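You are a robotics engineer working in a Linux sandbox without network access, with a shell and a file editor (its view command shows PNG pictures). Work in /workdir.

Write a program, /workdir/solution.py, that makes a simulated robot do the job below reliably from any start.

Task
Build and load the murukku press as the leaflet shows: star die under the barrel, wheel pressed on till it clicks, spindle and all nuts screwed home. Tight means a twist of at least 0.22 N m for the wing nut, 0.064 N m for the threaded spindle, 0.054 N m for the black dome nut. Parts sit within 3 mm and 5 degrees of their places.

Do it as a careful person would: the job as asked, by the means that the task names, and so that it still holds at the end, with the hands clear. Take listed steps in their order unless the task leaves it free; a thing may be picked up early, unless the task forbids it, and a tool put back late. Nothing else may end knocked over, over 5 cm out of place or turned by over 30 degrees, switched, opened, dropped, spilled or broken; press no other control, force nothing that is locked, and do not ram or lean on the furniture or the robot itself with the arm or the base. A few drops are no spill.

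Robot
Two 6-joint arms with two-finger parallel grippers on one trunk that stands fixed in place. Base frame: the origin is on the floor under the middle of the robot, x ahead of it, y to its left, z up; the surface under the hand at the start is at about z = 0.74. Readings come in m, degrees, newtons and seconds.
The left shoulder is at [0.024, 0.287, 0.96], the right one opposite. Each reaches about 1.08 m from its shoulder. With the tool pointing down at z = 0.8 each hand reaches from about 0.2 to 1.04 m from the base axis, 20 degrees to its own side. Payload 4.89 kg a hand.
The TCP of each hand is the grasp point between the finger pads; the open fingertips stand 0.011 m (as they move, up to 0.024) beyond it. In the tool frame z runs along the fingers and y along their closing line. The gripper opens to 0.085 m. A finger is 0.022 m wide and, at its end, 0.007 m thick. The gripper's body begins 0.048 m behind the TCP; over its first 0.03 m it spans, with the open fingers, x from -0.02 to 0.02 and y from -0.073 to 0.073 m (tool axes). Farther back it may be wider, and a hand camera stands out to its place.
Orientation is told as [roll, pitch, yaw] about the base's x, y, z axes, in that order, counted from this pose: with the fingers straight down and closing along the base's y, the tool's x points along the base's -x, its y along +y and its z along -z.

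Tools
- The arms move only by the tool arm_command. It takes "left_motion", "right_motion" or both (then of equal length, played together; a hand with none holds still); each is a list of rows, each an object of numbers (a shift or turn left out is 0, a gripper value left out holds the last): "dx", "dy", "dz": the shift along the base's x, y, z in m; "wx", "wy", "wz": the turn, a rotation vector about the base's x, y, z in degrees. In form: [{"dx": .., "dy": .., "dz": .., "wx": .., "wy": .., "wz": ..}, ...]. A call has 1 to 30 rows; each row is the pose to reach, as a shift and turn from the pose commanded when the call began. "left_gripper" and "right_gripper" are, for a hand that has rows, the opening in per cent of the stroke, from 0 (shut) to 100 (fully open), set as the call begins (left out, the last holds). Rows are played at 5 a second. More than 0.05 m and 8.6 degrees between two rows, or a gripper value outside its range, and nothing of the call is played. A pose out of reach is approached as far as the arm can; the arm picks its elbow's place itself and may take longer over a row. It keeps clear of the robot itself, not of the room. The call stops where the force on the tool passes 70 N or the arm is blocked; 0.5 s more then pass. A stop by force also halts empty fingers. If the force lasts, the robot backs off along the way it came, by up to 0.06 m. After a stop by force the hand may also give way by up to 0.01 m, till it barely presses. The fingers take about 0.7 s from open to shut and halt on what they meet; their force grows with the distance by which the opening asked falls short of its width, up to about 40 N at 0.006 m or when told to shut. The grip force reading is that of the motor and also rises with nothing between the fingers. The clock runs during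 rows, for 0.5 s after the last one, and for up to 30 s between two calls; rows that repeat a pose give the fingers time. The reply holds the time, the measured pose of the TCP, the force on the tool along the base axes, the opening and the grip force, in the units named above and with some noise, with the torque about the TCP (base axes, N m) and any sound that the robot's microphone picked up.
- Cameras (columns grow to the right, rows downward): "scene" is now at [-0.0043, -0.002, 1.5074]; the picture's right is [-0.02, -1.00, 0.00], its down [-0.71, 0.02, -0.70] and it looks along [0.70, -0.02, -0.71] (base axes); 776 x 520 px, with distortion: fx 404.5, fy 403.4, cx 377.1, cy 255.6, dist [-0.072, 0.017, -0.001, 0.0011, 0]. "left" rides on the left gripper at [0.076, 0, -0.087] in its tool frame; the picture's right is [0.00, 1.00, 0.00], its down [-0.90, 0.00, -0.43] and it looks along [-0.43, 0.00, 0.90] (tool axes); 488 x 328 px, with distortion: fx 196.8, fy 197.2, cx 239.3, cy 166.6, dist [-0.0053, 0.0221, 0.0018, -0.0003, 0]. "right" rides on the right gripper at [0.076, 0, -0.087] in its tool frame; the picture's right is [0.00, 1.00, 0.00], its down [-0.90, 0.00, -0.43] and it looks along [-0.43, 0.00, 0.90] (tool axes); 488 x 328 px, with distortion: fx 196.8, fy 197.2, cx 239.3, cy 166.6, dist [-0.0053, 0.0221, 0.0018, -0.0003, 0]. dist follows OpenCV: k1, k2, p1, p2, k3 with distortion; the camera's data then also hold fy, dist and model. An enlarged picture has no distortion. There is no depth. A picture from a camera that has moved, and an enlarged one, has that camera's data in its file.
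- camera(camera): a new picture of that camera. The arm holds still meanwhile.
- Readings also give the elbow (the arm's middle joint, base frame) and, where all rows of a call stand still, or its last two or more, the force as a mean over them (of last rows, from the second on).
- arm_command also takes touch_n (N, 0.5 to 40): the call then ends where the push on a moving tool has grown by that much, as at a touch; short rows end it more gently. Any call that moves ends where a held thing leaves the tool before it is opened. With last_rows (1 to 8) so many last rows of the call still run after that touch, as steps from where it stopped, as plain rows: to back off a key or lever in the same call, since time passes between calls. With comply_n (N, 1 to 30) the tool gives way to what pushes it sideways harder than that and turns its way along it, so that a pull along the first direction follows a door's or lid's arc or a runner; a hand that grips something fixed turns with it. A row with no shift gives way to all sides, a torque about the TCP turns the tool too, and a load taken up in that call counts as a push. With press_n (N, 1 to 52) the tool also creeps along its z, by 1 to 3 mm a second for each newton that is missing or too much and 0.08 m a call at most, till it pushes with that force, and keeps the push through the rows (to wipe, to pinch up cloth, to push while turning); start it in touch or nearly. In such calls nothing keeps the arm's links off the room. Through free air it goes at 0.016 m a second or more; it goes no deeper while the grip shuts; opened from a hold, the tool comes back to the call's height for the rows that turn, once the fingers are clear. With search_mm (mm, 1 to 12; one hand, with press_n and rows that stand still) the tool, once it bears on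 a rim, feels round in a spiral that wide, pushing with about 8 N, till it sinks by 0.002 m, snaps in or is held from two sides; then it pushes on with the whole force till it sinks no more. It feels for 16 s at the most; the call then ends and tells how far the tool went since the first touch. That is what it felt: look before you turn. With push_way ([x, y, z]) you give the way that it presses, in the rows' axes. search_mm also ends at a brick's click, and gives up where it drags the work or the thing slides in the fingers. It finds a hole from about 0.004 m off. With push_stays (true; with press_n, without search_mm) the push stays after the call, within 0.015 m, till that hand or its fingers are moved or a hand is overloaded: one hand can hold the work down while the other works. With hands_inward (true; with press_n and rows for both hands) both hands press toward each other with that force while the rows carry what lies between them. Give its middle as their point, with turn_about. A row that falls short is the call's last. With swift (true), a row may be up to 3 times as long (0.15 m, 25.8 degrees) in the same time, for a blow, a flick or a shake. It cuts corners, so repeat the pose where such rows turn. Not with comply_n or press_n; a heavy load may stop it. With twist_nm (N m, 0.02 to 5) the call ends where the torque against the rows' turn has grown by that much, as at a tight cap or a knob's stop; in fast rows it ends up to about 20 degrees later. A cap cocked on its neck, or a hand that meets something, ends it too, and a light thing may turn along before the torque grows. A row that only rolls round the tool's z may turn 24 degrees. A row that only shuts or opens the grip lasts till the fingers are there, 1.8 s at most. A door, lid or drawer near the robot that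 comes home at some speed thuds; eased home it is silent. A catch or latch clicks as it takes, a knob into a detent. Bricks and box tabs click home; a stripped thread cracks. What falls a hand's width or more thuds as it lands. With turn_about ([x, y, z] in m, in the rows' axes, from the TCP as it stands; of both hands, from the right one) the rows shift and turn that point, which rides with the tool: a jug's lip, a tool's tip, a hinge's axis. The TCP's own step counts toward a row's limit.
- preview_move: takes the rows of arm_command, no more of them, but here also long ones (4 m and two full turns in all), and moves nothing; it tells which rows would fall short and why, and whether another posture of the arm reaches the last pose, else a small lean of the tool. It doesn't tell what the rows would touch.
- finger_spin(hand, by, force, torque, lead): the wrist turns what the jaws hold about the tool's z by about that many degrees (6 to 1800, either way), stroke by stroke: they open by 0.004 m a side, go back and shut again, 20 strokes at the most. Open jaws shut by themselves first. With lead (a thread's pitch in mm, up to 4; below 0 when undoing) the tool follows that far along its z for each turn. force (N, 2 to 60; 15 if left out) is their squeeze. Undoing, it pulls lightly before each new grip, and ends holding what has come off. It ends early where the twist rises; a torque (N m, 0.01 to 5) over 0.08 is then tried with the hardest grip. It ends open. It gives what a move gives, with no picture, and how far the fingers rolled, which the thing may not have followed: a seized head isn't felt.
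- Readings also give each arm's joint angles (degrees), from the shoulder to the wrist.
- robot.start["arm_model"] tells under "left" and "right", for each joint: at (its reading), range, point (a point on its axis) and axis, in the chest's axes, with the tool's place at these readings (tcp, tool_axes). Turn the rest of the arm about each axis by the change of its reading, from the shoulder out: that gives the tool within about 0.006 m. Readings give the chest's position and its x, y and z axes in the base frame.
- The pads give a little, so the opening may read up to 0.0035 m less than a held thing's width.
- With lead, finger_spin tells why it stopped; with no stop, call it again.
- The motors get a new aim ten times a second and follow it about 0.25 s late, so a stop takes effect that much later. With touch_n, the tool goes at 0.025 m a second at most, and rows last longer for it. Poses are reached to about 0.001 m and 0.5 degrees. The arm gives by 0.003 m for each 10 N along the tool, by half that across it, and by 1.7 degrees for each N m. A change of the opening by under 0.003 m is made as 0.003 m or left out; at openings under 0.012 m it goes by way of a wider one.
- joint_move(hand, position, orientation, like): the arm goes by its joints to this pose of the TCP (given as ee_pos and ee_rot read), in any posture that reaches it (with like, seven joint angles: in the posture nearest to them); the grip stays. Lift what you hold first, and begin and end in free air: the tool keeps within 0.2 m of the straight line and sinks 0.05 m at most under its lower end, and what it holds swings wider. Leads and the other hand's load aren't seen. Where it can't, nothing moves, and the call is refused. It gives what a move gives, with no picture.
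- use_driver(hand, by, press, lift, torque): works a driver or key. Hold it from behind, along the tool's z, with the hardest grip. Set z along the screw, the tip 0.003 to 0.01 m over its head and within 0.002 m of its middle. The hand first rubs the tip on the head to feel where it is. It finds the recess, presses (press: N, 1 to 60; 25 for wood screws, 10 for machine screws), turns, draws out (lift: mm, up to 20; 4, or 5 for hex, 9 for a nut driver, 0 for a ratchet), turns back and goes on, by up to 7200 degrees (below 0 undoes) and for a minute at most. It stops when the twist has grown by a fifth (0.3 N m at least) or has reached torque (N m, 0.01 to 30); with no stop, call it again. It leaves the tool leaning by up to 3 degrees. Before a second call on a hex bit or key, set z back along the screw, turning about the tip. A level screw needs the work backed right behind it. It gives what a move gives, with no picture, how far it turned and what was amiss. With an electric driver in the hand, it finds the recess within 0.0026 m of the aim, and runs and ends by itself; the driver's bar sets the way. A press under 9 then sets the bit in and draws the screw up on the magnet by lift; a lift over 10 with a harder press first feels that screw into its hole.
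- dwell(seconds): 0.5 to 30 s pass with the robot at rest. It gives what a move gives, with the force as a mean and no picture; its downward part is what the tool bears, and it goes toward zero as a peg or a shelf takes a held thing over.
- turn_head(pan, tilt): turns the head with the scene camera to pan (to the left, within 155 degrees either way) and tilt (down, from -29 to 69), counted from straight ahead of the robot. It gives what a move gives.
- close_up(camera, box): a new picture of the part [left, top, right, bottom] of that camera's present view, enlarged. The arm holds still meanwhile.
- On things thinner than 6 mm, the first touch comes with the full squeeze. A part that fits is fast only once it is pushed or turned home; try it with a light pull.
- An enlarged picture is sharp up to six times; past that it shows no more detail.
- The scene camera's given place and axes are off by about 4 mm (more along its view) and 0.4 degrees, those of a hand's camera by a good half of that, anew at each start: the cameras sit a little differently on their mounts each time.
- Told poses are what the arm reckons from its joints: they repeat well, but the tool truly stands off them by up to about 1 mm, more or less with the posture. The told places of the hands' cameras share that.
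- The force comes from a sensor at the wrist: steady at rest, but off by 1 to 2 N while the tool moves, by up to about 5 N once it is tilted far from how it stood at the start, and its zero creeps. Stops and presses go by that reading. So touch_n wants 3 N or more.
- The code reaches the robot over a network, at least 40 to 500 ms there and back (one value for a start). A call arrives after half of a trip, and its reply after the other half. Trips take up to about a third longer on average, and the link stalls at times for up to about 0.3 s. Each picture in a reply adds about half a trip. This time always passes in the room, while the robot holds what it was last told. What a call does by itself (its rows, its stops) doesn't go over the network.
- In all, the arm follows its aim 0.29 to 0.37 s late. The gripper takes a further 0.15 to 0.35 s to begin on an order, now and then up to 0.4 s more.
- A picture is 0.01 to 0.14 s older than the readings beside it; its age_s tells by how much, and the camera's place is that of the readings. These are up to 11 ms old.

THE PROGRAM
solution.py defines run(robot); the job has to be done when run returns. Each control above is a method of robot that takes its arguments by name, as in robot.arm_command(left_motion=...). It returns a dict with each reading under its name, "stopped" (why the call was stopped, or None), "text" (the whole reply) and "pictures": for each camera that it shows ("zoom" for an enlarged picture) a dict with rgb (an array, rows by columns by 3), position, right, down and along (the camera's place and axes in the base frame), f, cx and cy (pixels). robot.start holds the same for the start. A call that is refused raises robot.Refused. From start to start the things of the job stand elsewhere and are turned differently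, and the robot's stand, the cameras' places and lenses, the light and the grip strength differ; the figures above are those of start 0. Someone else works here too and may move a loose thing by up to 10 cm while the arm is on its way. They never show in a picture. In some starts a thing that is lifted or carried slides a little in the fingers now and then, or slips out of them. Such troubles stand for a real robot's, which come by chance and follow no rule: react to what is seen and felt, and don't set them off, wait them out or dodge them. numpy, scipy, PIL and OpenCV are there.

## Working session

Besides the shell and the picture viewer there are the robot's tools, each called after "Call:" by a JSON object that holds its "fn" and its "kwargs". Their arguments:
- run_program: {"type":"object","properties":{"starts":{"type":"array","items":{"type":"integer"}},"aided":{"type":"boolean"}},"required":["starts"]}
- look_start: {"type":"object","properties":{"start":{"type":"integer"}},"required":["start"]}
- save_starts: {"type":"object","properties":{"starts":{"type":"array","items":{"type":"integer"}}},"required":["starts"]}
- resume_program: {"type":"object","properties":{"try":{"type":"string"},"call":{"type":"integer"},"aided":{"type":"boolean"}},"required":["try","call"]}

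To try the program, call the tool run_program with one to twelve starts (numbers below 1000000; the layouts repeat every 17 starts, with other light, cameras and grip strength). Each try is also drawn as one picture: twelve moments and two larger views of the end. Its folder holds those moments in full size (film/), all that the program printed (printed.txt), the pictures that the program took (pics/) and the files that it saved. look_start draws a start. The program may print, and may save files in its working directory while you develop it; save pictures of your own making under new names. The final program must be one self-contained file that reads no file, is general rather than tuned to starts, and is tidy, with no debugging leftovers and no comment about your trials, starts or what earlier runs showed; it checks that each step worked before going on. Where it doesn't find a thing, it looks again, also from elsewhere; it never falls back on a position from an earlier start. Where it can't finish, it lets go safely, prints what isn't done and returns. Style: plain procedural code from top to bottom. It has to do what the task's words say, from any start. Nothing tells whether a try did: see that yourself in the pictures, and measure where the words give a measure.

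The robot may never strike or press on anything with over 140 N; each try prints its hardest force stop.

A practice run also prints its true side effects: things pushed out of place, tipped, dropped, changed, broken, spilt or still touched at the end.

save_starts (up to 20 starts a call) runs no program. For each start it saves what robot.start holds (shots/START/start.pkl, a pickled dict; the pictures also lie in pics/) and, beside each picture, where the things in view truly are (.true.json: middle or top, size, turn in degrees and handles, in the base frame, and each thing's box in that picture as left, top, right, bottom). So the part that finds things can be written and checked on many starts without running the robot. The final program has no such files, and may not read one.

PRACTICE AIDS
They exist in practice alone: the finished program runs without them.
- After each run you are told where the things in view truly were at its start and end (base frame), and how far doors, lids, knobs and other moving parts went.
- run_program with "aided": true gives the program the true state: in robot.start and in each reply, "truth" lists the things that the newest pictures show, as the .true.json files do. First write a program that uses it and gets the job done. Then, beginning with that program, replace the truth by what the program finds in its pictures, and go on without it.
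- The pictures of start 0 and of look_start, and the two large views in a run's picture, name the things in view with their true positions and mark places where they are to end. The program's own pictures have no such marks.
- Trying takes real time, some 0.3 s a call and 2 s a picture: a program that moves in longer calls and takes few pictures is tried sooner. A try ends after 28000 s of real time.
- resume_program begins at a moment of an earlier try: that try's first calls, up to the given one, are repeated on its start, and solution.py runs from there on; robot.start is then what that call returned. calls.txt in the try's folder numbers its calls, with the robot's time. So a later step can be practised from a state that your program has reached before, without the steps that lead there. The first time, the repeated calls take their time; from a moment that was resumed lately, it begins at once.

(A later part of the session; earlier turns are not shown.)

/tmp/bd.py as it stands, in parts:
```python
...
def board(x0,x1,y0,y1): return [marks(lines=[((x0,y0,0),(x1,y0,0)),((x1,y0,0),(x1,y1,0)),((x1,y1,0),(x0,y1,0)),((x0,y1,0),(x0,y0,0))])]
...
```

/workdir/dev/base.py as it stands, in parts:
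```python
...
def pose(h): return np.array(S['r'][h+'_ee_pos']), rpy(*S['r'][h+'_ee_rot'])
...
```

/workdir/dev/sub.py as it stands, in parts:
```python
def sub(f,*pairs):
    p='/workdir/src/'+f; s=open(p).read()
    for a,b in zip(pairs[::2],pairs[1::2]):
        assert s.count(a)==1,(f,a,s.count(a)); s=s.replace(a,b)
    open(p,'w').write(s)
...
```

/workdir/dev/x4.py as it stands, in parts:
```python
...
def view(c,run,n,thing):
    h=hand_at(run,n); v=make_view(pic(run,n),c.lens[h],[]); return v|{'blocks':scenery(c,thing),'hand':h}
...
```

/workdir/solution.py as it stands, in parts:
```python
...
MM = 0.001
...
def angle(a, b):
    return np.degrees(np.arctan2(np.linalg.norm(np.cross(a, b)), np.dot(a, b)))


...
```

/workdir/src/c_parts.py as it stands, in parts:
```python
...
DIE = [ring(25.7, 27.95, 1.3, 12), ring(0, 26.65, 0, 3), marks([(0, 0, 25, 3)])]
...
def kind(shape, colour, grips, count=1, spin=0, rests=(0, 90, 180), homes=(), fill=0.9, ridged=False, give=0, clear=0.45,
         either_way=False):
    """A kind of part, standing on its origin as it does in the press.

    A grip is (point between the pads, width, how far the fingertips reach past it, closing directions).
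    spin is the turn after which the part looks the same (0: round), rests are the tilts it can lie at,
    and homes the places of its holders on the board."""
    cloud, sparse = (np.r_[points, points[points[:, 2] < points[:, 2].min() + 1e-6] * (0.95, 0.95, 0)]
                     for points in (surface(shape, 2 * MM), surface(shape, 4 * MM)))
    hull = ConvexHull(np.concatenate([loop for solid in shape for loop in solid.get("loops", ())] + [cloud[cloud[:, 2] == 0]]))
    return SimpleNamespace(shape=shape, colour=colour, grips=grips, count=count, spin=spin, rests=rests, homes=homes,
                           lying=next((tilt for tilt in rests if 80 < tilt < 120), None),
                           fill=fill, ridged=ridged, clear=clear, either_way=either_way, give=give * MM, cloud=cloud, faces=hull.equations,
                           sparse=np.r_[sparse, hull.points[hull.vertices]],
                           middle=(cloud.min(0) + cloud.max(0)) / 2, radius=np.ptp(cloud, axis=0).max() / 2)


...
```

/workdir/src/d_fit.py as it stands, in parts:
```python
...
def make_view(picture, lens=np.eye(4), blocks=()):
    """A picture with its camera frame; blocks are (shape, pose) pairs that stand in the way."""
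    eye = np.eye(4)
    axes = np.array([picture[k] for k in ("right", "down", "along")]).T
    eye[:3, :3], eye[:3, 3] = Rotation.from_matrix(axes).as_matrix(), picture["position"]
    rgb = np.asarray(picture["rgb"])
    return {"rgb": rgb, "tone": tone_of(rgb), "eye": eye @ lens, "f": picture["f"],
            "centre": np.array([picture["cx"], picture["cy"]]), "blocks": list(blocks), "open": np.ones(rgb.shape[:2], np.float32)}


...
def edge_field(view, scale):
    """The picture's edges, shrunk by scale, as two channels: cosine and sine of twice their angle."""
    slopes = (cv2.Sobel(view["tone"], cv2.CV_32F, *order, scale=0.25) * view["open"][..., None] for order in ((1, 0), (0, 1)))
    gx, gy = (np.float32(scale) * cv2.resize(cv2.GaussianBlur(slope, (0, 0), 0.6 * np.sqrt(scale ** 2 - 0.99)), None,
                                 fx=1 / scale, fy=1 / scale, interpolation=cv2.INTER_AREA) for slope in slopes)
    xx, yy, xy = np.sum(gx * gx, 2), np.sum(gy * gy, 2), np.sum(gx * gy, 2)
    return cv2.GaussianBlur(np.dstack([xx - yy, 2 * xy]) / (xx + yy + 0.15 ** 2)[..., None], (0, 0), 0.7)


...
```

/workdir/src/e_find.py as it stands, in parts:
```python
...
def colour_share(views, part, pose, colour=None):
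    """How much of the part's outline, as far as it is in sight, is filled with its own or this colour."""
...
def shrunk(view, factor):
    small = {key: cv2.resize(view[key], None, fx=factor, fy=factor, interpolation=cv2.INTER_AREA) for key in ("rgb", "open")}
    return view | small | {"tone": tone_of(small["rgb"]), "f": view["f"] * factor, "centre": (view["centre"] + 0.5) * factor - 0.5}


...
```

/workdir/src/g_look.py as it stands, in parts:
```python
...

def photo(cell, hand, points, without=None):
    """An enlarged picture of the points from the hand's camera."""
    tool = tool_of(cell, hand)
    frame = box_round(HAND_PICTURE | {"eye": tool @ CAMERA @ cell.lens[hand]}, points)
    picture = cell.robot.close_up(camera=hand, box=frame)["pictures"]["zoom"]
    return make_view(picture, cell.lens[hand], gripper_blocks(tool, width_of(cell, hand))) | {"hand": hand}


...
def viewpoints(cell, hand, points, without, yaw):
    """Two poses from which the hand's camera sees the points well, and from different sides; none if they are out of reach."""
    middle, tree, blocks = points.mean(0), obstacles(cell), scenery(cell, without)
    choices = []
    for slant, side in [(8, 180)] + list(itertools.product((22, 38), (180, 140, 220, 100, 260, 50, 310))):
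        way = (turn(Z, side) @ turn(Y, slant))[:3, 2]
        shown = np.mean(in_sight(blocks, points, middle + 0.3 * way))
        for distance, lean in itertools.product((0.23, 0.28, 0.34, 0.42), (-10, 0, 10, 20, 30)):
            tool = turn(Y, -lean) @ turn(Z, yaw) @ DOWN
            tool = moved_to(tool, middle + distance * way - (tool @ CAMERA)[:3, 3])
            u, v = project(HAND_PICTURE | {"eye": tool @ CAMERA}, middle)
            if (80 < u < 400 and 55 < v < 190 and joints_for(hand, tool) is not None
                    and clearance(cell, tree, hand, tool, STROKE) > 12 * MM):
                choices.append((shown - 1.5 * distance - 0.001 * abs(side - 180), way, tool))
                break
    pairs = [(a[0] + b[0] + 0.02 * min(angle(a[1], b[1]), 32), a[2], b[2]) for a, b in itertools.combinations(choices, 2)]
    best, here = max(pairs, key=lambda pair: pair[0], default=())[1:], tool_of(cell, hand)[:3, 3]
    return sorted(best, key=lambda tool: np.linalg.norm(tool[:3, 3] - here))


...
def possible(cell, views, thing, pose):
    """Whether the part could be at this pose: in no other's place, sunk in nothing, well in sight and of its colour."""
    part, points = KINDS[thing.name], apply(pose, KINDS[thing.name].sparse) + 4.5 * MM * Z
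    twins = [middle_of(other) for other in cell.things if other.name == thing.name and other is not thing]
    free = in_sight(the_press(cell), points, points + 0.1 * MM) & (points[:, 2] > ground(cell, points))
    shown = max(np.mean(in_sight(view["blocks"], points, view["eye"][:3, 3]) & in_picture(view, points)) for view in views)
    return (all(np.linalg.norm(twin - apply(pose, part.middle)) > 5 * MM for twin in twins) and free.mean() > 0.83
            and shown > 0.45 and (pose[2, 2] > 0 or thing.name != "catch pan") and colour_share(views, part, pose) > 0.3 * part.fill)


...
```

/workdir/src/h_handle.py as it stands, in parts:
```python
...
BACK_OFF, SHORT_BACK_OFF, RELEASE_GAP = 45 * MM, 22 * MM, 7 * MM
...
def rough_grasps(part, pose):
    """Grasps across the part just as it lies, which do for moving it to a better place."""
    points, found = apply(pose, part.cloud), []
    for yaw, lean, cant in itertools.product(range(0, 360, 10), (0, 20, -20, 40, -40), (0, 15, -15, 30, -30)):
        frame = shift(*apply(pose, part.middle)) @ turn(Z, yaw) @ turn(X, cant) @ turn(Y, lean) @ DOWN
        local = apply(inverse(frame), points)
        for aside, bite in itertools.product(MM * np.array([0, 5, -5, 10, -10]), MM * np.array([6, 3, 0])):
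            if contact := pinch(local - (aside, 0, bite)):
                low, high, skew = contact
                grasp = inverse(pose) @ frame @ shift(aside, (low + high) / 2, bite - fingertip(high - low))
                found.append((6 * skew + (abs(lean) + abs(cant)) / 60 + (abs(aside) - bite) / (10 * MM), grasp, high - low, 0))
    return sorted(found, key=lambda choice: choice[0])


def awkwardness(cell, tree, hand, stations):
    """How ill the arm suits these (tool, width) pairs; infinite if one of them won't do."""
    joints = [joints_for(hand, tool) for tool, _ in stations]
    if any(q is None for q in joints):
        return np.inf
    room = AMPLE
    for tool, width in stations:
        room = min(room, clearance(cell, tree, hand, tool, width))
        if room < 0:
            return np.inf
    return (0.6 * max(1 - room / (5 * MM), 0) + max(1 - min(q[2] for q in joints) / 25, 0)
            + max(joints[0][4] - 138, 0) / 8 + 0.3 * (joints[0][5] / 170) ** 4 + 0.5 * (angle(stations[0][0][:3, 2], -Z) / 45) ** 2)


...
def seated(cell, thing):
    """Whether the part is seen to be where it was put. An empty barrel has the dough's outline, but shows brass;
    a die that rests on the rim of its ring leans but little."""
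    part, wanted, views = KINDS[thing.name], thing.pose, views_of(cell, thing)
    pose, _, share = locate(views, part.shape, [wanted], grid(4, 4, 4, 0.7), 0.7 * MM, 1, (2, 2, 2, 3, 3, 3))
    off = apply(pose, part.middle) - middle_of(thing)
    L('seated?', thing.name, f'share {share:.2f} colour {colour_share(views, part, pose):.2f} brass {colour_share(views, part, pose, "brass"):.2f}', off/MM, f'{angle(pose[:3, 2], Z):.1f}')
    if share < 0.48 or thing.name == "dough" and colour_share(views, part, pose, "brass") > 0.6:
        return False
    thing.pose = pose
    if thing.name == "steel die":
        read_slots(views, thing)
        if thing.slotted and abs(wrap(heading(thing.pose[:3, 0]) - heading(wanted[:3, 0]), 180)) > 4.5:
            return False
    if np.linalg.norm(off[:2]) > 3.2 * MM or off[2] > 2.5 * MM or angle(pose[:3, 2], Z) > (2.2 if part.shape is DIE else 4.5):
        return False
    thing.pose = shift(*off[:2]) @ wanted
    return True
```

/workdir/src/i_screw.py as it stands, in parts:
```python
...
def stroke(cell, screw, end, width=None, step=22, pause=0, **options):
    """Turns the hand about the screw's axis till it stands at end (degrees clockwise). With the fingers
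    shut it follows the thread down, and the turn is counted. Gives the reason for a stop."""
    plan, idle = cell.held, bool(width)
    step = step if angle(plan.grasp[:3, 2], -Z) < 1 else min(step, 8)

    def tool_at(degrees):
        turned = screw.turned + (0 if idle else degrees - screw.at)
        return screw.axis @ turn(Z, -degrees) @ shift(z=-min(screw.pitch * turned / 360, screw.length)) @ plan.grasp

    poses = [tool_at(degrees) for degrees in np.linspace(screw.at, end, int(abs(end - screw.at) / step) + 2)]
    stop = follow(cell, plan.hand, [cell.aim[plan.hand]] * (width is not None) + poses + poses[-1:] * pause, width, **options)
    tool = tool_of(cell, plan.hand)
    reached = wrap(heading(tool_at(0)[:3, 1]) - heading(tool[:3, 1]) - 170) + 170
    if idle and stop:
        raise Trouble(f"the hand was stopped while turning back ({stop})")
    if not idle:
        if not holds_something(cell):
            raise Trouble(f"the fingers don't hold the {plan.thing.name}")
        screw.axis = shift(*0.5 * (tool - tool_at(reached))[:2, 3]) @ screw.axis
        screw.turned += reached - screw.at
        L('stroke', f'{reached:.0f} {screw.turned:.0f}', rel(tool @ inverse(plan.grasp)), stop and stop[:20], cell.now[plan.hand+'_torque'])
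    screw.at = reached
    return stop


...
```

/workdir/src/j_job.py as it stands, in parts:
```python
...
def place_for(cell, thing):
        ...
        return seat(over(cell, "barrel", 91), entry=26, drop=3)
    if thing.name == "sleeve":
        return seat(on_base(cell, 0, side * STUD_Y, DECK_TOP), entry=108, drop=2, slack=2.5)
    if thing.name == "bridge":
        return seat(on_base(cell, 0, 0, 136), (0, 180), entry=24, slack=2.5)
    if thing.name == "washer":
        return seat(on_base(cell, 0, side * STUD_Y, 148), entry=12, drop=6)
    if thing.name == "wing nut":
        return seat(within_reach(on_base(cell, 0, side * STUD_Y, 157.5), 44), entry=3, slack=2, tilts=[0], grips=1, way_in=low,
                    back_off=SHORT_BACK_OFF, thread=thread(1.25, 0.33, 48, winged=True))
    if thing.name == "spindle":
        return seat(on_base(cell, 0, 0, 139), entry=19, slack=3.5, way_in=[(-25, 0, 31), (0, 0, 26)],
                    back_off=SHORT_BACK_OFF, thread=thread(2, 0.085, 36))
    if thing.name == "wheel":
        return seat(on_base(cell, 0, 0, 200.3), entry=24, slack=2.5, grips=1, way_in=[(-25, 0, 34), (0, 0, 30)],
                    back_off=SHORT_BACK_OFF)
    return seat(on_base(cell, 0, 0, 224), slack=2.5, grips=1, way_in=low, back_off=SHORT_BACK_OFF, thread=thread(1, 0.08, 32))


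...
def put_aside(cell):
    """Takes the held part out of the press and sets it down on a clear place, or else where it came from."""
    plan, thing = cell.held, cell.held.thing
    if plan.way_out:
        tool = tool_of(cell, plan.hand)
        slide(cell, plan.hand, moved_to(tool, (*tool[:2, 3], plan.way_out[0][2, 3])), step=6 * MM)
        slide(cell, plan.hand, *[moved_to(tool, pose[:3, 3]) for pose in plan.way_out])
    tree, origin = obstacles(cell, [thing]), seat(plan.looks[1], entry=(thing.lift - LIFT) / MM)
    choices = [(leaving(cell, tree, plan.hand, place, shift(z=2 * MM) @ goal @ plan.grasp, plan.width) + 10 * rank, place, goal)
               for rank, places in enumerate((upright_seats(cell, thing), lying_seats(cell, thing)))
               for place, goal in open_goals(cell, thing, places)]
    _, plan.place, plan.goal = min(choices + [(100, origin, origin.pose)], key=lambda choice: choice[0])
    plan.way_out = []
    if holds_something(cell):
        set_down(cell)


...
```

```bash
cd /workdir && grep -n "photo(" src/*.py | cut -c1-170 && cp solution.py /tmp/before.py && python3 - <<'E'
exec(open('/workdir/dev/sub.py').read())
sub('g_look.py','def photo(cell, hand, points, without=None):','def photo(cell, hand, points):',
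'''    """Two poses from which the hand's camera sees the points well, and from different sides; none if they are out of reach."""''',
'''    """Two poses from which the hand's camera sees the points well, and from different sides;
    none if they are out of reach."""''',
'''            and shown > 0.45 and (pose[2, 2] > 0 or thing.name != "catch pan") and colour_share(views, part, pose) > 0.3 * part.fill)''',
'''            and shown > 0.45 and (pose[2, 2] > 0 or thing.name != "catch pan")
            and colour_share(views, part, pose) > 0.3 * part.fill)''')
sub('c_parts.py','''    hull = ConvexHull(np.concatenate([loop for solid in shape for loop in solid.get("loops", ())] + [cloud[cloud[:, 2] == 0]]))''',
'''    hull = ConvexHull(np.concatenate([loop for solid in shape for loop in solid.get("loops", ())]
                                     + [cloud[cloud[:, 2] == 0]]))''',
'''give=give * MM, cloud=cloud, faces=hull.equations,
                           sparse=''','''give=give * MM,
                           cloud=cloud, faces=hull.equations, sparse=''',
'''    and homes the places of its holders on the board."""''','''    and homes the places of its holders on the board. fill is the share of its outline that shows its colour,
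    clear the share of its edges that a picture must confirm, and give how far (mm) a soft part is squeezed."""''')
sub('d_fit.py','''"blocks": list(blocks), "open"''','''"blocks": list(blocks),
            "open"''',
'''* view["open"][..., None] for order in''','''* view["open"][..., None]
              for order in''',
'''None,
                                 fx=1 / scale, fy=1 / scale, interpolation=cv2.INTER_AREA) for slope in slopes)''','''None,
                                             fx=1 / scale, fy=1 / scale, interpolation=cv2.INTER_AREA)
              for slope in slopes)''')
sub('e_find.py','''"f": view["f"] * factor, "centre"''','''"f": view["f"] * factor,
                           "centre"''')
sub('h_handle.py','''(abs(aside) - bite) / (10 * MM), grasp,''','''(abs(aside) - bite) / (10 * MM),
                              grasp,''',
'''(joints[0][5] / 170) ** 4 + 0.5''','''(joints[0][5] / 170) ** 4
            + 0.5''',
'''    if np.linalg.norm(off[:2]) > 3.2 * MM or off[2] > 2.5 * MM or angle(pose[:3, 2], Z) > (2.2 if part.shape is DIE else 4.5):''',
'''    if (np.linalg.norm(off[:2]) > 3.2 * MM or off[2] > 2.5 * MM
            or angle(pose[:3, 2], Z) > (2.2 if part.shape is DIE else 4.5)):''')
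sub('i_screw.py','''poses[-1:] * pause, width, **options)''','''poses[-1:] * pause,
                  width, **options)''')
sub('j_job.py','''tilts=[0], grips=1, way_in=low,
                    back_off''','''tilts=[0], grips=1,
                    way_in=low, back_off''',
'''back_off=SHORT_BACK_OFF, thread=thread(1, 0.08, 32))''','''back_off=SHORT_BACK_OFF,
                thread=thread(1, 0.08, 32))''',
'''+ 10 * rank, place, goal)''','''+ 10 * rank,
                place, goal)''')
E
python3 dev/build.py && python3 - <<'E'
import ast,difflib
a,b=(ast.unparse(ast.parse(open(f).read())).split('\n') for f in('/tmp/before.py','/workdir/solution.py'))
for l in difflib.unified_diff(a,b,lineterm='',n=0): print(l[:200])
E
grep -n "L(\|traceback\|open(\|pickle" solution.py; python3 -c "
import time;t=time.time()
import solution;print(time.time()-t)"; rm -rf __pycache__; cp -r src dev/src_056; cp solution.py dev/final_056.py
```

```text
src/g_look.py:19:def photo(cell, hand, points, without=None):
src/g_look.py:36:    views = [photo(cell, hand, around(apply(tool, MM * np.array([5, side * 46, -8])), 27 * MM)) | {"blocks": []}
src/g_look.py:109:                views.append(photo(cell, hand, apply(cell.base, [(x, y + dy, 0) for x in ends for dy in (-0.2, 0.2)])))
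src/g_look.py:144:        view = photo(cell, hand, around(middle, size))
src/h_handle.py:141:    view = photo(cell, hand, around(middle_of(thing), part.radius + size))
2055 lines
--- 
+++ 
@@ -228 +228,2 @@
-    and homes the places of its holders on the board."""
+    and homes the places of its holders on the board. fill is the share of its outline that shows its colour,
+    clear the share of its edges that a picture must confirm, and give how far (mm) a soft part is squeezed."""
@@ -757 +758 @@
-def photo(cell, hand, points, without=None):
+def photo(cell, hand, points):
@@ -840 +841,2 @@
-    """Two poses from which the hand's camera sees the points well, and from different sides; none if they are out of reach."""
+    """Two poses from which the hand's camera sees the points well, and from different sides;
+    none if they are out of reach."""
0.47955894470214844
```

Call:
{"fn": "run_program", "kwargs": {"starts": [119,69,76,78,79,80,83,72,70,82]}}

```text
start 119: the program ran to its end; ended at 1495 s after 581 calls; force stops 0; side effects: none; picture: runs/056_start119/film.png
truly, at the start (base frame, m): catch pan middle [0.639, 0.227, 0.767], turned 93.0 degrees; brass star die middle [0.596, -0.018, 0.758], turned -88.0 degrees; spare steel die middle [0.699, 0.103, 0.758], turned 6.0 degrees; spare steel die middle [0.793, -0.435, 0.756], turned 137.0 degrees; brass barrel middle [0.775, 0.423, 0.783], turned -137.0 degrees; dough log middle [0.604, 0.371, 0.77], turned -42.0 degrees; piston middle [0.904, 0.127, 0.77], turned -93.0 degrees; green bridge bar middle [0.765, 0.295, 0.773], turned -90.0 degrees; pillar sleeve middle [0.865, -0.21, 0.794], turned -90.0 degrees; thick washer middle [0.785, -0.21, 0.763], turned -90.0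 degrees; pillar sleeve middle [0.865, -0.265, 0.794], turned -90.0 degrees; thick washer middle [0.785, -0.265, 0.763], turned -90.0 degrees; wing nut middle [0.601, -0.317, 0.76], turned 54.0 degrees; wing nut middle [0.718, -0.395, 0.76], turned -171.0 degrees; threaded spindle middle [0.856, -0.307, 0.763], turned -17.0 degrees; red hand wheel middle [0.597, -0.182, 0.761], turned -10.0 degrees
truly, at the end (base frame, m): catch pan middle [0.802, 0.001, 0.775], turned -89.0 degrees; brass star die middle [0.806, 0.0, 0.81], turned -88.0 degrees; spare steel die middle [0.806, 0.116, 0.766], turned 90.0 degrees; spare steel die middle [0.806, -0.116, 0.766], turned 118.0 degrees; brass barrel middle [0.806, 0.0, 0.838], turned -137.0 degrees; dough log middle [0.806, 0.0, 0.825], turned -44.0 degrees; piston middle [0.806, 0.0, 0.861], turned -91.0 degrees; green bridge bar middle [0.806, 0.0, 0.899], turned -90.0 degrees; pillar sleeve middle [0.805, 0.059, 0.846], turned -90.0 degrees; thick washer middle [0.806, 0.058, 0.901], turned -93.0 degrees; pillar sleeve middle [0.806, -0.058, 0.846], turned -88.0 degrees; thick washer middle [0.806, -0.057, 0.901], turned -91.0 degrees; wing nut middle [0.806, -0.058, 0.912], turned 145.0 degrees; wing nut middle [0.806, 0.058, 0.912], turned -65.0 degrees; threaded spindle middle [0.806, 0.0, 0.928], turned -89.0 degrees; red hand wheel middle [0.806, 0.0, 0.961], turned -15.0 degrees
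The press is built and loaded.

start 69: the program ran to its end; ended at 956 s after 367 calls; force stops 0; side effects: murukku dough broken; picture: runs/056_start69/film.png
truly, at the start (base frame, m): catch pan middle [0.688, 0.488, 0.766], turned -94.0 degrees; brass star die middle [0.653, 0.02, 0.758], turned -73.0 degrees; spare steel die middle [0.749, 0.275, 0.758], turned 8.0 degrees; spare steel die middle [0.719, -0.393, 0.754], turned 90.0 degrees; brass barrel middle [0.927, 0.534, 0.764], turned 173.0 degrees; dough log middle [0.758, 0.112, 0.77], turned -177.0 degrees; piston middle [0.666, 0.195, 0.77], turned 13.0 degrees; green bridge bar middle [0.815, 0.345, 0.773], turned -90.0 degrees; pillar sleeve middle [0.915, -0.16, 0.794], turned -90.0 degrees; thick washer middle [0.835, -0.16, 0.763], turned -90.0 degrees; pillar sleeve middle [0.915, -0.215, 0.794], turned -90.0 degrees; thick washer middle [0.835, -0.215, 0.763], turned -90.0 degrees; wing nut middle [0.904, -0.26, 0.76], turned -22.0 degrees; wing nut middle [0.687, -0.138, 0.76], turned -161.0 degrees; threaded spindle middle [0.82, -0.27, 0.763], turned -38.0 degrees; red hand wheel middle [0.829, -0.388, 0.759], turned 167.0 degrees
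truly, at the end (base frame, m): catch pan middle [0.852, 0.051, 0.775], turned -90.0 degrees; brass star die middle [0.855, 0.05, 0.81], turned -73.0 degrees; spare steel die middle [0.855, 0.166, 0.766], turned 90.0 degrees; spare steel die middle [0.855, -0.065, 0.766], turned 131.0 degrees; brass barrel middle [0.855, 0.051, 0.838], turned -120.0 degrees; dough log middle [0.854, 0.05, 0.82], turned 177.0 degrees; piston middle [0.666, 0.195, 0.77], turned 13.0 degrees; green bridge bar middle [0.815, 0.345, 0.773], turned -90.0 degrees; pillar sleeve middle [0.915, -0.16, 0.794], turned -90.0 degrees; thick washer middle [0.835, -0.16, 0.763], turned -90.0 degrees; pillar sleeve middle [0.915, -0.215, 0.794], turned -90.0 degrees; thick washer middle [0.835, -0.215, 0.763], turned -90.0 degrees; wing nut middle [0.904, -0.26, 0.76], turned -22.0 degrees; wing nut middle [0.687, -0.138, 0.76], turned -161.0 degrees; threaded spindle middle [0.82, -0.27, 0.763], turned -38.0 degrees; red hand wheel middle [0.829, -0.388, 0.759], turned 167.0 degrees
Trouble: the grip on the dough is too slack.
Trouble: the dough isn't where it was.
Trouble: the catch pan has slid in the fingers.
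Trouble: the catch pan was stopped on its way in.
Trouble: the fingers met something on their way to the star die.
Trouble: the dough isn't seen to sit right.
Trouble: the dough isn't to be found.
Stopped because the dough isn't to be found. Not fitted: dough, piston, sleeve, sleeve, bridge, washer, washer, wing nut, wing nut, spindle, wheel, dome nut.

start 76: the program ran to its end; ended at 1846 s after 711 calls; force stops 0; side effects: none; picture: runs/056_start76/film.png
truly, at the start (base frame, m): catch pan middle [0.531, 0.462, 0.767], turned 68.0 degrees; brass star die middle [0.659, 0.484, 0.757], turned 71.0 degrees; spare steel die middle [0.568, -0.003, 0.758], turned 78.0 degrees; spare steel die middle [0.484, -0.096, 0.758], turned 19.0 degrees; brass barrel middle [0.78, 0.403, 0.783], turned 106.0 degrees; dough log middle [0.603, 0.245, 0.77], turned 15.0 degrees; piston middle [0.478, 0.151, 0.77], turned 157.0 degrees; green bridge bar middle [0.665, 0.345, 0.773], turned -90.0 degrees; pillar sleeve middle [0.765, -0.16, 0.794], turned -90.0 degrees; thick washer middle [0.685, -0.16, 0.763], turned -90.0 degrees; pillar sleeve middle [0.765, -0.215, 0.794], turned -90.0 degrees; thick washer middle [0.685, -0.215, 0.763], turned -90.0 degrees; wing nut middle [0.815, -0.059, 0.76], turned 68.0 degrees; wing nut middle [0.542, -0.262, 0.76], turned -26.0 degrees; threaded spindle middle [0.797, -0.274, 0.763], turned -169.0 degrees; red hand wheel middle [0.645, -0.315, 0.761], turned -90.0 degrees
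truly, at the end (base frame, m): catch pan middle [0.701, 0.051, 0.775], turned -90.0 degrees; brass star die middle [0.705, 0.049, 0.81], turned 56.0 degrees; spare steel die middle [0.705, 0.165, 0.766], turned 90.0 degrees; spare steel die middle [0.705, -0.065, 0.766], turned 19.0 degrees; brass barrel middle [0.705, 0.049, 0.838], turned 109.0 degrees; dough log middle [0.705, 0.049, 0.825], turned 10.0 degrees; piston middle [0.706, 0.048, 0.861], turned 159.0 degrees; green bridge bar middle [0.705, 0.05, 0.899], turned -90.0 degrees; pillar sleeve middle [0.705, 0.108, 0.846], turned -89.0 degrees; thick washer middle [0.705, 0.108, 0.901], turned -84.0 degrees; pillar sleeve middle [0.705, -0.008, 0.846], turned -42.0 degrees; thick washer middle [0.704, -0.008, 0.901], turned -94.0 degrees; wing nut middle [0.705, -0.008, 0.912], turned -71.0 degrees; wing nut middle [0.705, 0.108, 0.912], turned 115.0 degrees; threaded spindle middle [0.705, 0.05, 0.928], turned -6.0 degrees; red hand wheel middle [0.705, 0.05, 0.961], turned -90.0 degrees
Trouble: the catch pan has slid in the fingers.
Trouble: the arm was stopped on its way (stopped in row 4 (left hand): the held thing left the tool; the commanded pose is now the measured one).
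Trouble: the arm was stopped on its way (stopped in row 5 (right hand): the held thing left the tool; the commanded pose is now the measured one).
Trouble: the wing nut has slid in the fingers.
The press is built and loaded.

start 78: the program ran to its end; ended at 1644 s after 657 calls; force stops 0; side effects: none; picture: runs/056_start78/film.png
truly, at the start (base frame, m): catch pan middle [0.542, 0.478, 0.767], turned -47.0 degrees; brass star die middle [0.481, 0.208, 0.758], turned 19.0 degrees; spare steel die middle [0.583, 0.153, 0.758], turned -143.0 degrees; spare steel die middle [0.545, -0.313, 0.758], turned 76.0 degrees; brass barrel middle [0.568, 0.359, 0.783], turned -87.0 degrees; dough log middle [0.796, 0.392, 0.77], turned 38.0 degrees; piston middle [0.529, 0.282, 0.77], turned -4.0 degrees; green bridge bar middle [0.665, 0.395, 0.773], turned -90.0 degrees; pillar sleeve middle [0.765, -0.11, 0.794], turned -90.0 degrees; thick washer middle [0.685, -0.11, 0.763], turned -90.0 degrees; pillar sleeve middle [0.765, -0.165, 0.794], turned -90.0 degrees; thick washer middle [0.685, -0.165, 0.763], turned -90.0 degrees; wing nut middle [0.827, -0.112, 0.75], turned -110.0 degrees; wing nut middle [0.79, 0.037, 0.76], turned 125.0 degrees; threaded spindle middle [0.488, -0.227, 0.762], turned 110.0 degrees; red hand wheel middle [0.677, -0.333, 0.761], turned -38.0 degrees
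truly, at the end (base frame, m): catch pan middle [0.702, 0.099, 0.775], turned -90.0 degrees; brass star die middle [0.706, 0.099, 0.81], turned 19.0 degrees; spare steel die middle [0.705, 0.214, 0.766], turned -90.0 degrees; spare steel die middle [0.705, -0.017, 0.766], turned 84.0 degrees; brass barrel middle [0.706, 0.099, 0.838], turned -87.0 degrees; dough log middle [0.706, 0.099, 0.825], turned 44.0 degrees; piston middle [0.706, 0.099, 0.861], turned -2.0 degrees; green bridge bar middle [0.705, 0.099, 0.899], turned -90.0 degrees; pillar sleeve middle [0.706, 0.156, 0.846], turned -89.0 degrees; thick washer middle [0.705, 0.157, 0.901], turned -46.0 degrees; pillar sleeve middle [0.705, 0.04, 0.846], turned -88.0 degrees; thick washer middle [0.705, 0.041, 0.901], turned -60.0 degrees; wing nut middle [0.705, 0.041, 0.912], turned -19.0 degrees; wing nut middle [0.705, 0.157, 0.912], turned -77.0 degrees; threaded spindle middle [0.705, 0.099, 0.928], turned -46.0 degrees; red hand wheel middle [0.705, 0.099, 0.961], turned -45.0 degrees
Trouble: the fingers don't hold the wing nut.
Trouble: the fingers don't hold the wing nut.
Trouble: the fingers don't hold the wing nut.
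The press is built and loaded.

start 79: the program ran to its end; ended at 1628 s after 659 calls; force stops 0; side effects: none; picture: runs/056_start79/film.png
truly, at the start (base frame, m): catch pan middle [0.521, 0.413, 0.767], turned 159.0 degrees; brass star die middle [0.53, 0.3, 0.758], turned -90.0 degrees; spare steel die middle [0.508, -0.017, 0.758], turned 155.0 degrees; spare steel die middle [0.568, -0.108, 0.758], turned -97.0 degrees; brass barrel middle [0.658, 0.472, 0.783], turned 54.0 degrees; dough log middle [0.719, 0.359, 0.77], turned 95.0 degrees; piston middle [0.531, 0.133, 0.77], turned 145.0 degrees; green bridge bar middle [0.665, 0.345, 0.773], turned -90.0 degrees; pillar sleeve middle [0.765, -0.16, 0.794], turned -90.0 degrees; thick washer middle [0.685, -0.16, 0.763], turned -90.0 degrees; pillar sleeve middle [0.765, -0.215, 0.794], turned -90.0 degrees; thick washer middle [0.685, -0.215, 0.763], turned -90.0 degrees; wing nut middle [0.734, -0.229, 0.76], turned 82.0 degrees; wing nut middle [0.519, -0.252, 0.76], turned 22.0 degrees; threaded spindle middle [0.814, -0.253, 0.76], turned 11.0 degrees; red hand wheel middle [0.635, -0.358, 0.761], turned -107.0 degrees
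truly, at the end (base frame, m): catch pan middle [0.702, 0.051, 0.775], turned -90.0 degrees; brass star die middle [0.706, 0.051, 0.81], turned -91.0 degrees; spare steel die middle [0.706, 0.168, 0.766], turned 90.0 degrees; spare steel die middle [0.705, -0.064, 0.766], turned -101.0 degrees; brass barrel middle [0.706, 0.052, 0.838], turned 54.0 degrees; dough log middle [0.706, 0.052, 0.825], turned 94.0 degrees; piston middle [0.706, 0.052, 0.861], turned 143.0 degrees; green bridge bar middle [0.705, 0.051, 0.899], turned -90.0 degrees; pillar sleeve middle [0.705, 0.11, 0.846], turned -87.0 degrees; thick washer middle [0.705, 0.11, 0.901], turned -77.0 degrees; pillar sleeve middle [0.705, -0.007, 0.846], turned -88.0 degrees; thick washer middle [0.705, -0.007, 0.901], turned -76.0 degrees; wing nut middle [0.705, -0.007, 0.912], turned 151.0 degrees; wing nut middle [0.705, 0.109, 0.912], turned 150.0 degrees; threaded spindle middle [0.705, 0.051, 0.928], turned -46.0 degrees; red hand wheel middle [0.705, 0.051, 0.961], turned -105.0 degrees
Trouble: the dome nut doesn't get tight.
Stopped because the dome nut doesn't get tight. Not fitted: dome nut.

start 80: the program ran to its end; ended at 1600 s after 680 calls; force stops 0; side effects: none; picture: runs/056_start80/film.png
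truly, at the start (base frame, m): catch pan middle [0.614, 0.369, 0.767], turned -166.0 degrees; brass star die middle [0.593, 0.054, 0.758], turned -101.0 degrees; spare steel die middle [0.623, 0.243, 0.758], turned -100.0 degrees; spare steel die middle [0.915, -0.439, 0.755], turned 25.0 degrees; brass barrel middle [0.888, 0.302, 0.783], turned -110.0 degrees; dough log middle [0.894, 0.472, 0.76], turned -1.0 degrees; piston middle [0.882, 0.207, 0.77], turned -11.0 degrees; green bridge bar middle [0.765, 0.295, 0.773], turned -90.0 degrees; pillar sleeve middle [0.865, -0.21, 0.794], turned -90.0 degrees; thick washer middle [0.785, -0.21, 0.763], turned -90.0 degrees; pillar sleeve middle [0.865, -0.265, 0.794], turned -90.0 degrees; thick washer middle [0.785, -0.265, 0.763], turned -90.0 degrees; wing nut middle [0.588, -0.041, 0.76], turned -68.0 degrees; wing nut middle [0.929, -0.176, 0.749], turned 153.0 degrees; threaded spindle middle [0.731, -0.401, 0.763], turned 157.0 degrees; red hand wheel middle [0.61, -0.198, 0.761], turned -171.0 degrees
truly, at the end (base frame, m): catch pan middle [0.801, 0.001, 0.775], turned -90.0 degrees; brass star die middle [0.804, 0.0, 0.81], turned -102.0 degrees; spare steel die middle [0.805, 0.116, 0.766], turned -89.0 degrees; spare steel die middle [0.804, -0.116, 0.766], turned 112.0 degrees; brass barrel middle [0.804, 0.0, 0.838], turned -108.0 degrees; piston middle [0.804, 0.0, 0.861], turned -17.0 degrees; green bridge bar middle [0.805, 0.0, 0.899], turned -90.0 degrees; pillar sleeve middle [0.805, 0.058, 0.846], turned -90.0 degrees; thick washer middle [0.805, 0.058, 0.901], turned -89.0 degrees; pillar sleeve middle [0.805, -0.058, 0.846], turned -88.0 degrees; thick washer middle [0.804, -0.058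, 0.901], turned -96.0 degrees; wing nut middle [0.805, 0.058, 0.912], turned 119.0 degrees; wing nut middle [0.805, -0.058, 0.912], turned -29.0 degrees; threaded spindle middle [0.805, 0.0, 0.928], turned -49.0 degrees; red hand wheel middle [0.805, 0.0, 0.961], turned -165.0 degrees; black dome nut middle [0.805, 0.0, 0.979], turned 71.0 degrees
Trouble: the fingers don't hold the steel die.
Trouble: the steel die has slid in the fingers.
Trouble: the arm was stopped on its way (stopped in row 7 (left hand): the held thing left the tool; the commanded pose is now the measured one).
Trouble: the arm was stopped on its way (stopped in row 10 (left hand): the held thing left the tool; the commanded pose is now the measured one).
The press is built and loaded.

start 83: the program ran to its end; ended at 1257 s after 508 calls; force stops 0; side effects: none; picture: runs/056_start83/film.png
truly, at the start (base frame, m): catch pan middle [0.538, 0.505, 0.767], turned -1.0 degrees; brass star die middle [0.504, 0.31, 0.758], turned -32.0 degrees; spare steel die middle [0.516, 0.207, 0.758], turned 85.0 degrees; spare steel die middle [0.586, 0.042, 0.758], turned 102.0 degrees; brass barrel middle [0.583, 0.399, 0.783], turned -130.0 degrees; dough log middle [0.804, 0.241, 0.77], turned -93.0 degrees; piston middle [0.749, 0.418, 0.77], turned 112.0 degrees; green bridge bar middle [0.665, 0.395, 0.773], turned -90.0 degrees; pillar sleeve middle [0.765, -0.11, 0.794], turned -90.0 degrees; thick washer middle [0.685, -0.11, 0.763], turned -90.0 degrees; pillar sleeve middle [0.765, -0.165, 0.794], turned -90.0 degrees; thick washer middle [0.685, -0.165, 0.763], turned -90.0 degrees; wing nut middle [0.717, -0.223, 0.76], turned 29.0 degrees; wing nut middle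 [0.495, -0.112, 0.76], turned 32.0 degrees; threaded spindle middle [0.814, 0.041, 0.76], turned 0.0 degrees; red hand wheel middle [0.609, -0.197, 0.761], turned -4.0 degrees
truly, at the end (base frame, m): catch pan middle [0.702, 0.101, 0.775], turned -90.0 degrees; brass star die middle [0.706, 0.1, 0.81], turned -32.0 degrees; spare steel die middle [0.705, 0.216, 0.766], turned 90.0 degrees; spare steel die middle [0.704, -0.015, 0.766], turned 105.0 degrees; brass barrel middle [0.706, 0.1, 0.838], turned -128.0 degrees; piston middle [0.706, 0.101, 0.861], turned 114.0 degrees; green bridge bar middle [0.665, 0.395, 0.773], turned -90.0 degrees; pillar sleeve middle [0.705, 0.158, 0.846], turned -77.0 degrees; thick washer middle [0.685, -0.11, 0.763], turned -90.0 degrees; pillar sleeve middle [0.703, 0.054, 0.812], turned 116.0 degrees; thick washer middle [0.685, -0.165, 0.763], turned -90.0 degrees; wing nut middle [0.717, -0.223, 0.76], turned 29.0 degrees; wing nut middle [0.495, -0.112, 0.76], turned 32.0 degrees; threaded spindle middle [0.814, 0.041, 0.76], turned -1.0 degrees; red hand wheel middle [0.609, -0.197, 0.761], turned -4.0 degrees; black dome nut middle [0.499, -0.343, 0.748], turned -64.0 degrees
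Trouble: the arm was stopped on its way (stopped in row 5 (right hand): the held thing left the tool; the commanded pose is now the measured one).
Trouble: the arm was stopped on its way (stopped in row 5 (right hand): the held thing left the tool; the commanded pose is now the measured one).
Trouble: the sleeve isn't seen to sit right.
Trouble: the sleeve isn't seen to sit right.
Trouble: there is no way to take the sleeve.
Trouble: there is no way to take the sleeve.
Trouble: there is no way to take the sleeve.
Stopped because there is no way to take the sleeve. Not fitted: sleeve, bridge, washer, washer, wing nut, wing nut, spindle, wheel, dome nut.

start 72: the program ran to its end; ended at 2212 s after 831 calls; force stops 0; side effects: none; picture: runs/056_start72/film.png
truly, at the start (base frame, m): catch pan middle [0.719, 0.428, 0.767], turned -81.0 degrees; brass star die middle [0.922, 0.29, 0.758], turned 3.0 degrees; spare steel die middle [0.729, 0.138, 0.758], turned 18.0 degrees; spare steel die middle [0.655, -0.194, 0.758], turned -131.0 degrees; brass barrel middle [0.864, 0.419, 0.783], turned 50.0 degrees; dough log middle [0.726, 0.047, 0.77], turned -68.0 degrees; piston middle [0.984, 0.005, 0.764], turned -25.0 degrees; green bridge bar middle [0.815, 0.295, 0.773], turned -90.0 degrees; pillar sleeve middle [0.915, -0.21, 0.794], turned -90.0 degrees; thick washer middle [0.835, -0.21, 0.763], turned -90.0 degrees; pillar sleeve middle [0.915, -0.265, 0.794], turned -90.0 degrees; thick washer middle [0.835, -0.265, 0.763], turned -90.0 degrees; wing nut middle [0.665, 0.053, 0.76], turned -152.0 degrees; wing nut middle [0.677, -0.046, 0.76], turned 133.0 degrees; threaded spindle middle [0.743, -0.191, 0.765], turned 138.0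 degrees; red hand wheel middle [0.757, -0.332, 0.761], turned 147.0 degrees
truly, at the end (base frame, m): catch pan middle [0.851, 0.001, 0.775], turned -90.0 degrees; brass star die middle [0.855, 0.0, 0.81], turned 1.0 degrees; spare steel die middle [0.855, 0.116, 0.766], turned 90.0 degrees; spare steel die middle [0.855, -0.116, 0.766], turned -135.0 degrees; brass barrel middle [0.855, 0.0, 0.838], turned 50.0 degrees; dough log middle [0.855, 0.0, 0.825], turned -14.0 degrees; piston middle [0.855, -0.001, 0.861], turned -26.0 degrees; green bridge bar middle [0.855, 0.001, 0.899], turned -90.0 degrees; pillar sleeve middle [0.855, 0.059, 0.846], turned -94.0 degrees; thick washer middle [0.855, 0.058, 0.901], turned -91.0 degrees; pillar sleeve middle [0.855, -0.057, 0.846], turned -93.0 degrees; thick washer middle [0.855, -0.057, 0.901], turned -74.0 degrees; wing nut middle [0.855, 0.058, 0.912], turned -59.0 degrees; wing nut middle [0.855, -0.058, 0.912], turned -26.0 degrees; threaded spindle middle [0.855, 0.001, 0.928], turned 76.0 degrees; red hand wheel middle [0.855, 0.001, 0.961], turned 150.0 degrees
Trouble: the grip on the dough is too slack.
Trouble: the arm was stopped on its way (stopped in row 8 (left hand): the held thing left the tool; the commanded pose is now the measured one).
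Trouble: the grip on the dough is too slack.
Trouble: the dough has slid in the fingers.
Trouble: the fingers don't hold the dough.
Trouble: the fingers don't hold the spindle.
The press is built and loaded.

start 70: the program ran to its end; ended at 2100 s after 789 calls; force stops 0; side effects: none; picture: runs/056_start70/film.png
truly, at the start (base frame, m): catch pan middle [0.578, 0.239, 0.767], turned 36.0 degrees; brass star die middle [0.64, -0.073, 0.758], turned -142.0 degrees; spare steel die middle [0.559, 0.082, 0.758], turned -38.0 degrees; spare steel die middle [0.608, -0.294, 0.758], turned 113.0 degrees; brass barrel middle [0.684, 0.365, 0.783], turned -107.0 degrees; dough log middle [0.773, 0.414, 0.759], turned 178.0 degrees; piston middle [0.884, -0.042, 0.764], turned 160.0 degrees; green bridge bar middle [0.715, 0.245, 0.773], turned -90.0 degrees; pillar sleeve middle [0.815, -0.26, 0.794], turned -90.0 degrees; thick washer middle [0.735, -0.26, 0.763], turned -90.0 degrees; pillar sleeve middle [0.815, -0.315, 0.794], turned -90.0 degrees; thick washer middle [0.735, -0.315, 0.763], turned -90.0 degrees; wing nut middle [0.556, -0.223, 0.76], turned 56.0 degrees; wing nut middle [0.864, -0.294, 0.76], turned 152.0 degrees; threaded spindle middle [0.775, -0.3, 0.763], turned -90.0 degrees; red hand wheel middle [0.715, -0.474, 0.761], turned -159.0 degrees
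truly, at the end (base frame, m): catch pan middle [0.752, -0.048, 0.775], turned -90.0 degrees; brass star die middle [0.756, -0.049, 0.81], turned -144.0 degrees; spare steel die middle [0.755, 0.066, 0.766], turned -90.0 degrees; spare steel die middle [0.755, -0.165, 0.766], turned 121.0 degrees; brass barrel middle [0.755, -0.049, 0.838], turned -108.0 degrees; dough log middle [0.755, -0.048, 0.825], turned 131.0 degrees; piston middle [0.755, -0.049, 0.861], turned 156.0 degrees; green bridge bar middle [0.755, -0.049, 0.899], turned -90.0 degrees; pillar sleeve middle [0.755, 0.009, 0.846], turned -88.0 degrees; thick washer middle [0.755, 0.008, 0.901], turned -75.0 degrees; pillar sleeve middle [0.755, -0.107, 0.846], turned -87.0 degrees; thick washer middle [0.755, -0.108, 0.901], turned -75.0 degrees; wing nut middle [0.755, 0.008, 0.912], turned -66.0 degrees; wing nut middle [0.755, -0.108, 0.912], turned -35.0 degrees; threaded spindle middle [0.755, -0.049, 0.928], turned -91.0 degrees; red hand wheel middle [0.755, -0.049, 0.961], turned -165.0 degrees
Trouble: the fingers don't hold the star die.
Trouble: the star die isn't where it was.
Trouble: the fingers don't hold the dough.
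Trouble: the dome nut doesn't go in.
The press is built and loaded.

start 82: the program ran to its end; ended at 1546 s after 633 calls; force stops 0; side effects: none; picture: runs/056_start82/film.png
truly, at the start (base frame, m): catch pan middle [0.576, -0.031, 0.767], turned -140.0 degrees; brass star die middle [0.527, 0.301, 0.758], turned -65.0 degrees; spare steel die middle [0.586, -0.233, 0.758], turned -147.0 degrees; spare steel die middle [0.56, -0.459, 0.758], turned -32.0 degrees; brass barrel middle [0.788, 0.193, 0.783], turned -60.0 degrees; dough log middle [0.645, 0.139, 0.77], turned -19.0 degrees; piston middle [0.606, 0.302, 0.77], turned 150.0 degrees; green bridge bar middle [0.715, 0.195, 0.773], turned -90.0 degrees; pillar sleeve middle [0.815, -0.31, 0.794], turned -90.0 degrees; thick washer middle [0.735, -0.31, 0.763], turned -90.0 degrees; pillar sleeve middle [0.815, -0.365, 0.794], turned -90.0 degrees; thick washer middle [0.735, -0.365, 0.763], turned -90.0 degrees; wing nut middle [0.534, -0.142, 0.76], turned -120.0 degrees; wing nut middle [0.658, -0.154, 0.76], turned 116.0 degrees; threaded spindle middle [0.773, -0.405, 0.763], turned -109.0 degrees; red hand wheel middle [0.535, -0.34, 0.761], turned -164.0 degrees
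truly, at the end (base frame, m): catch pan middle [0.751, -0.099, 0.775], turned -90.0 degrees; brass star die middle [0.754, -0.099, 0.81], turned -64.0 degrees; spare steel die middle [0.755, 0.017, 0.766], turned -91.0 degrees; spare steel die middle [0.754, -0.216, 0.766], turned -34.0 degrees; brass barrel middle [0.754, -0.099, 0.838], turned -58.0 degrees; dough log middle [0.754, -0.099, 0.825], turned -20.0 degrees; piston middle [0.753, -0.099, 0.861], turned 150.0 degrees; green bridge bar middle [0.754, -0.1, 0.899], turned -90.0 degrees; pillar sleeve middle [0.755, -0.041, 0.846], turned -88.0 degrees; thick washer middle [0.754, -0.042, 0.901], turned -92.0 degrees; pillar sleeve middle [0.754, -0.158, 0.846], turned -88.0 degrees; thick washer middle [0.754, -0.157, 0.901], turned -75.0 degrees; wing nut middle [0.755, -0.158, 0.912], turned -34.0 degrees; wing nut middle [0.755, -0.042, 0.912], turned -70.0 degrees; threaded spindle middle [0.754, -0.1, 0.928], turned -119.0 degrees; red hand wheel middle [0.754, -0.1, 0.961], turned -165.0 degrees
Trouble: the grip on the dough is too slack.
The press is built and loaded.
```

```bash
cd /workdir; ls runs/056_start79 runs/056_start79/film; ls runs/056_start79/pics | wc -l; tail -5 runs/056_start79/calls.txt; ls runs/056_start79/pics | tail -12; cat dev/ups.py dev/mont.py
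```

```text
runs/056_start79:
calls.txt
film
film.png
pics
printed.txt
solution.py

runs/056_start79/film:
00_0s.png
01_28s.png
02_118s.png
03_178s.png
04_258s.png
05_372s.png
06_584s.png
07_806s.png
08_997s.png
09_1176s.png
10_1454s.png
11_1628s.png
298
655 1616.7 s arm_command
656 1618.7 s arm_command
657 1620.1 s arm_command
658 1621.4 s arm_command
659 1627.8 s arm_command
614_zoom.json
614_zoom.png
616_zoom.json
616_zoom.png
618_zoom.json
618_zoom.png
622_zoom.json
622_zoom.png
626_zoom.json
626_zoom.png
636_zoom.json
636_zoom.png
import sys
exec(open('/workdir/dev/pairs.py').read().split('def pairs')[0])
run,lo,hi=sys.argv[1],int(sys.argv[2]),int(sys.argv[3])
ns=[int(l.split()[0]) for l in open(f'runs/{run}/calls.txt') if 'close_up' in l and lo<=int(l.split()[0])<=hi]
print(ns); ims=[]
for n in ns:
    im=cv2.resize(pic(run,n)['rgb'],(640,430)); cv2.putText(im,f'{n}',(5,20),0,0.6,(255,255,0),2); ims.append(im)
k=3 if len(ims)>4 else 2
while len(ims)%k: ims.append(ims[0]*0)
Image.fromarray(np.vstack([np.hstack(ims[i:i+k]) for i in range(0,len(ims),k)])).save('v/m.png')
import numpy as np, cv2
from PIL import Image
def mont(ims,names=None,cols=3,size=(488,327),out='/workdir/v/m.png'):
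    tiles=[]
    for k,im in enumerate(ims):
        im=cv2.resize(np.ascontiguousarray(np.array(im)[...,:3]).astype(np.uint8),size,interpolation=cv2.INTER_AREA)
        if names is not None: cv2.putText(im,str(names[k]),(4,16),0,0.5,(255,255,0),1)
        tiles.append(im)
    while len(tiles)%cols: tiles.append(tiles[0]*0)
    Image.fromarray(np.vstack([np.hstack(tiles[i:i+cols]) for i in range(0,len(tiles),cols)])).save(out)
```

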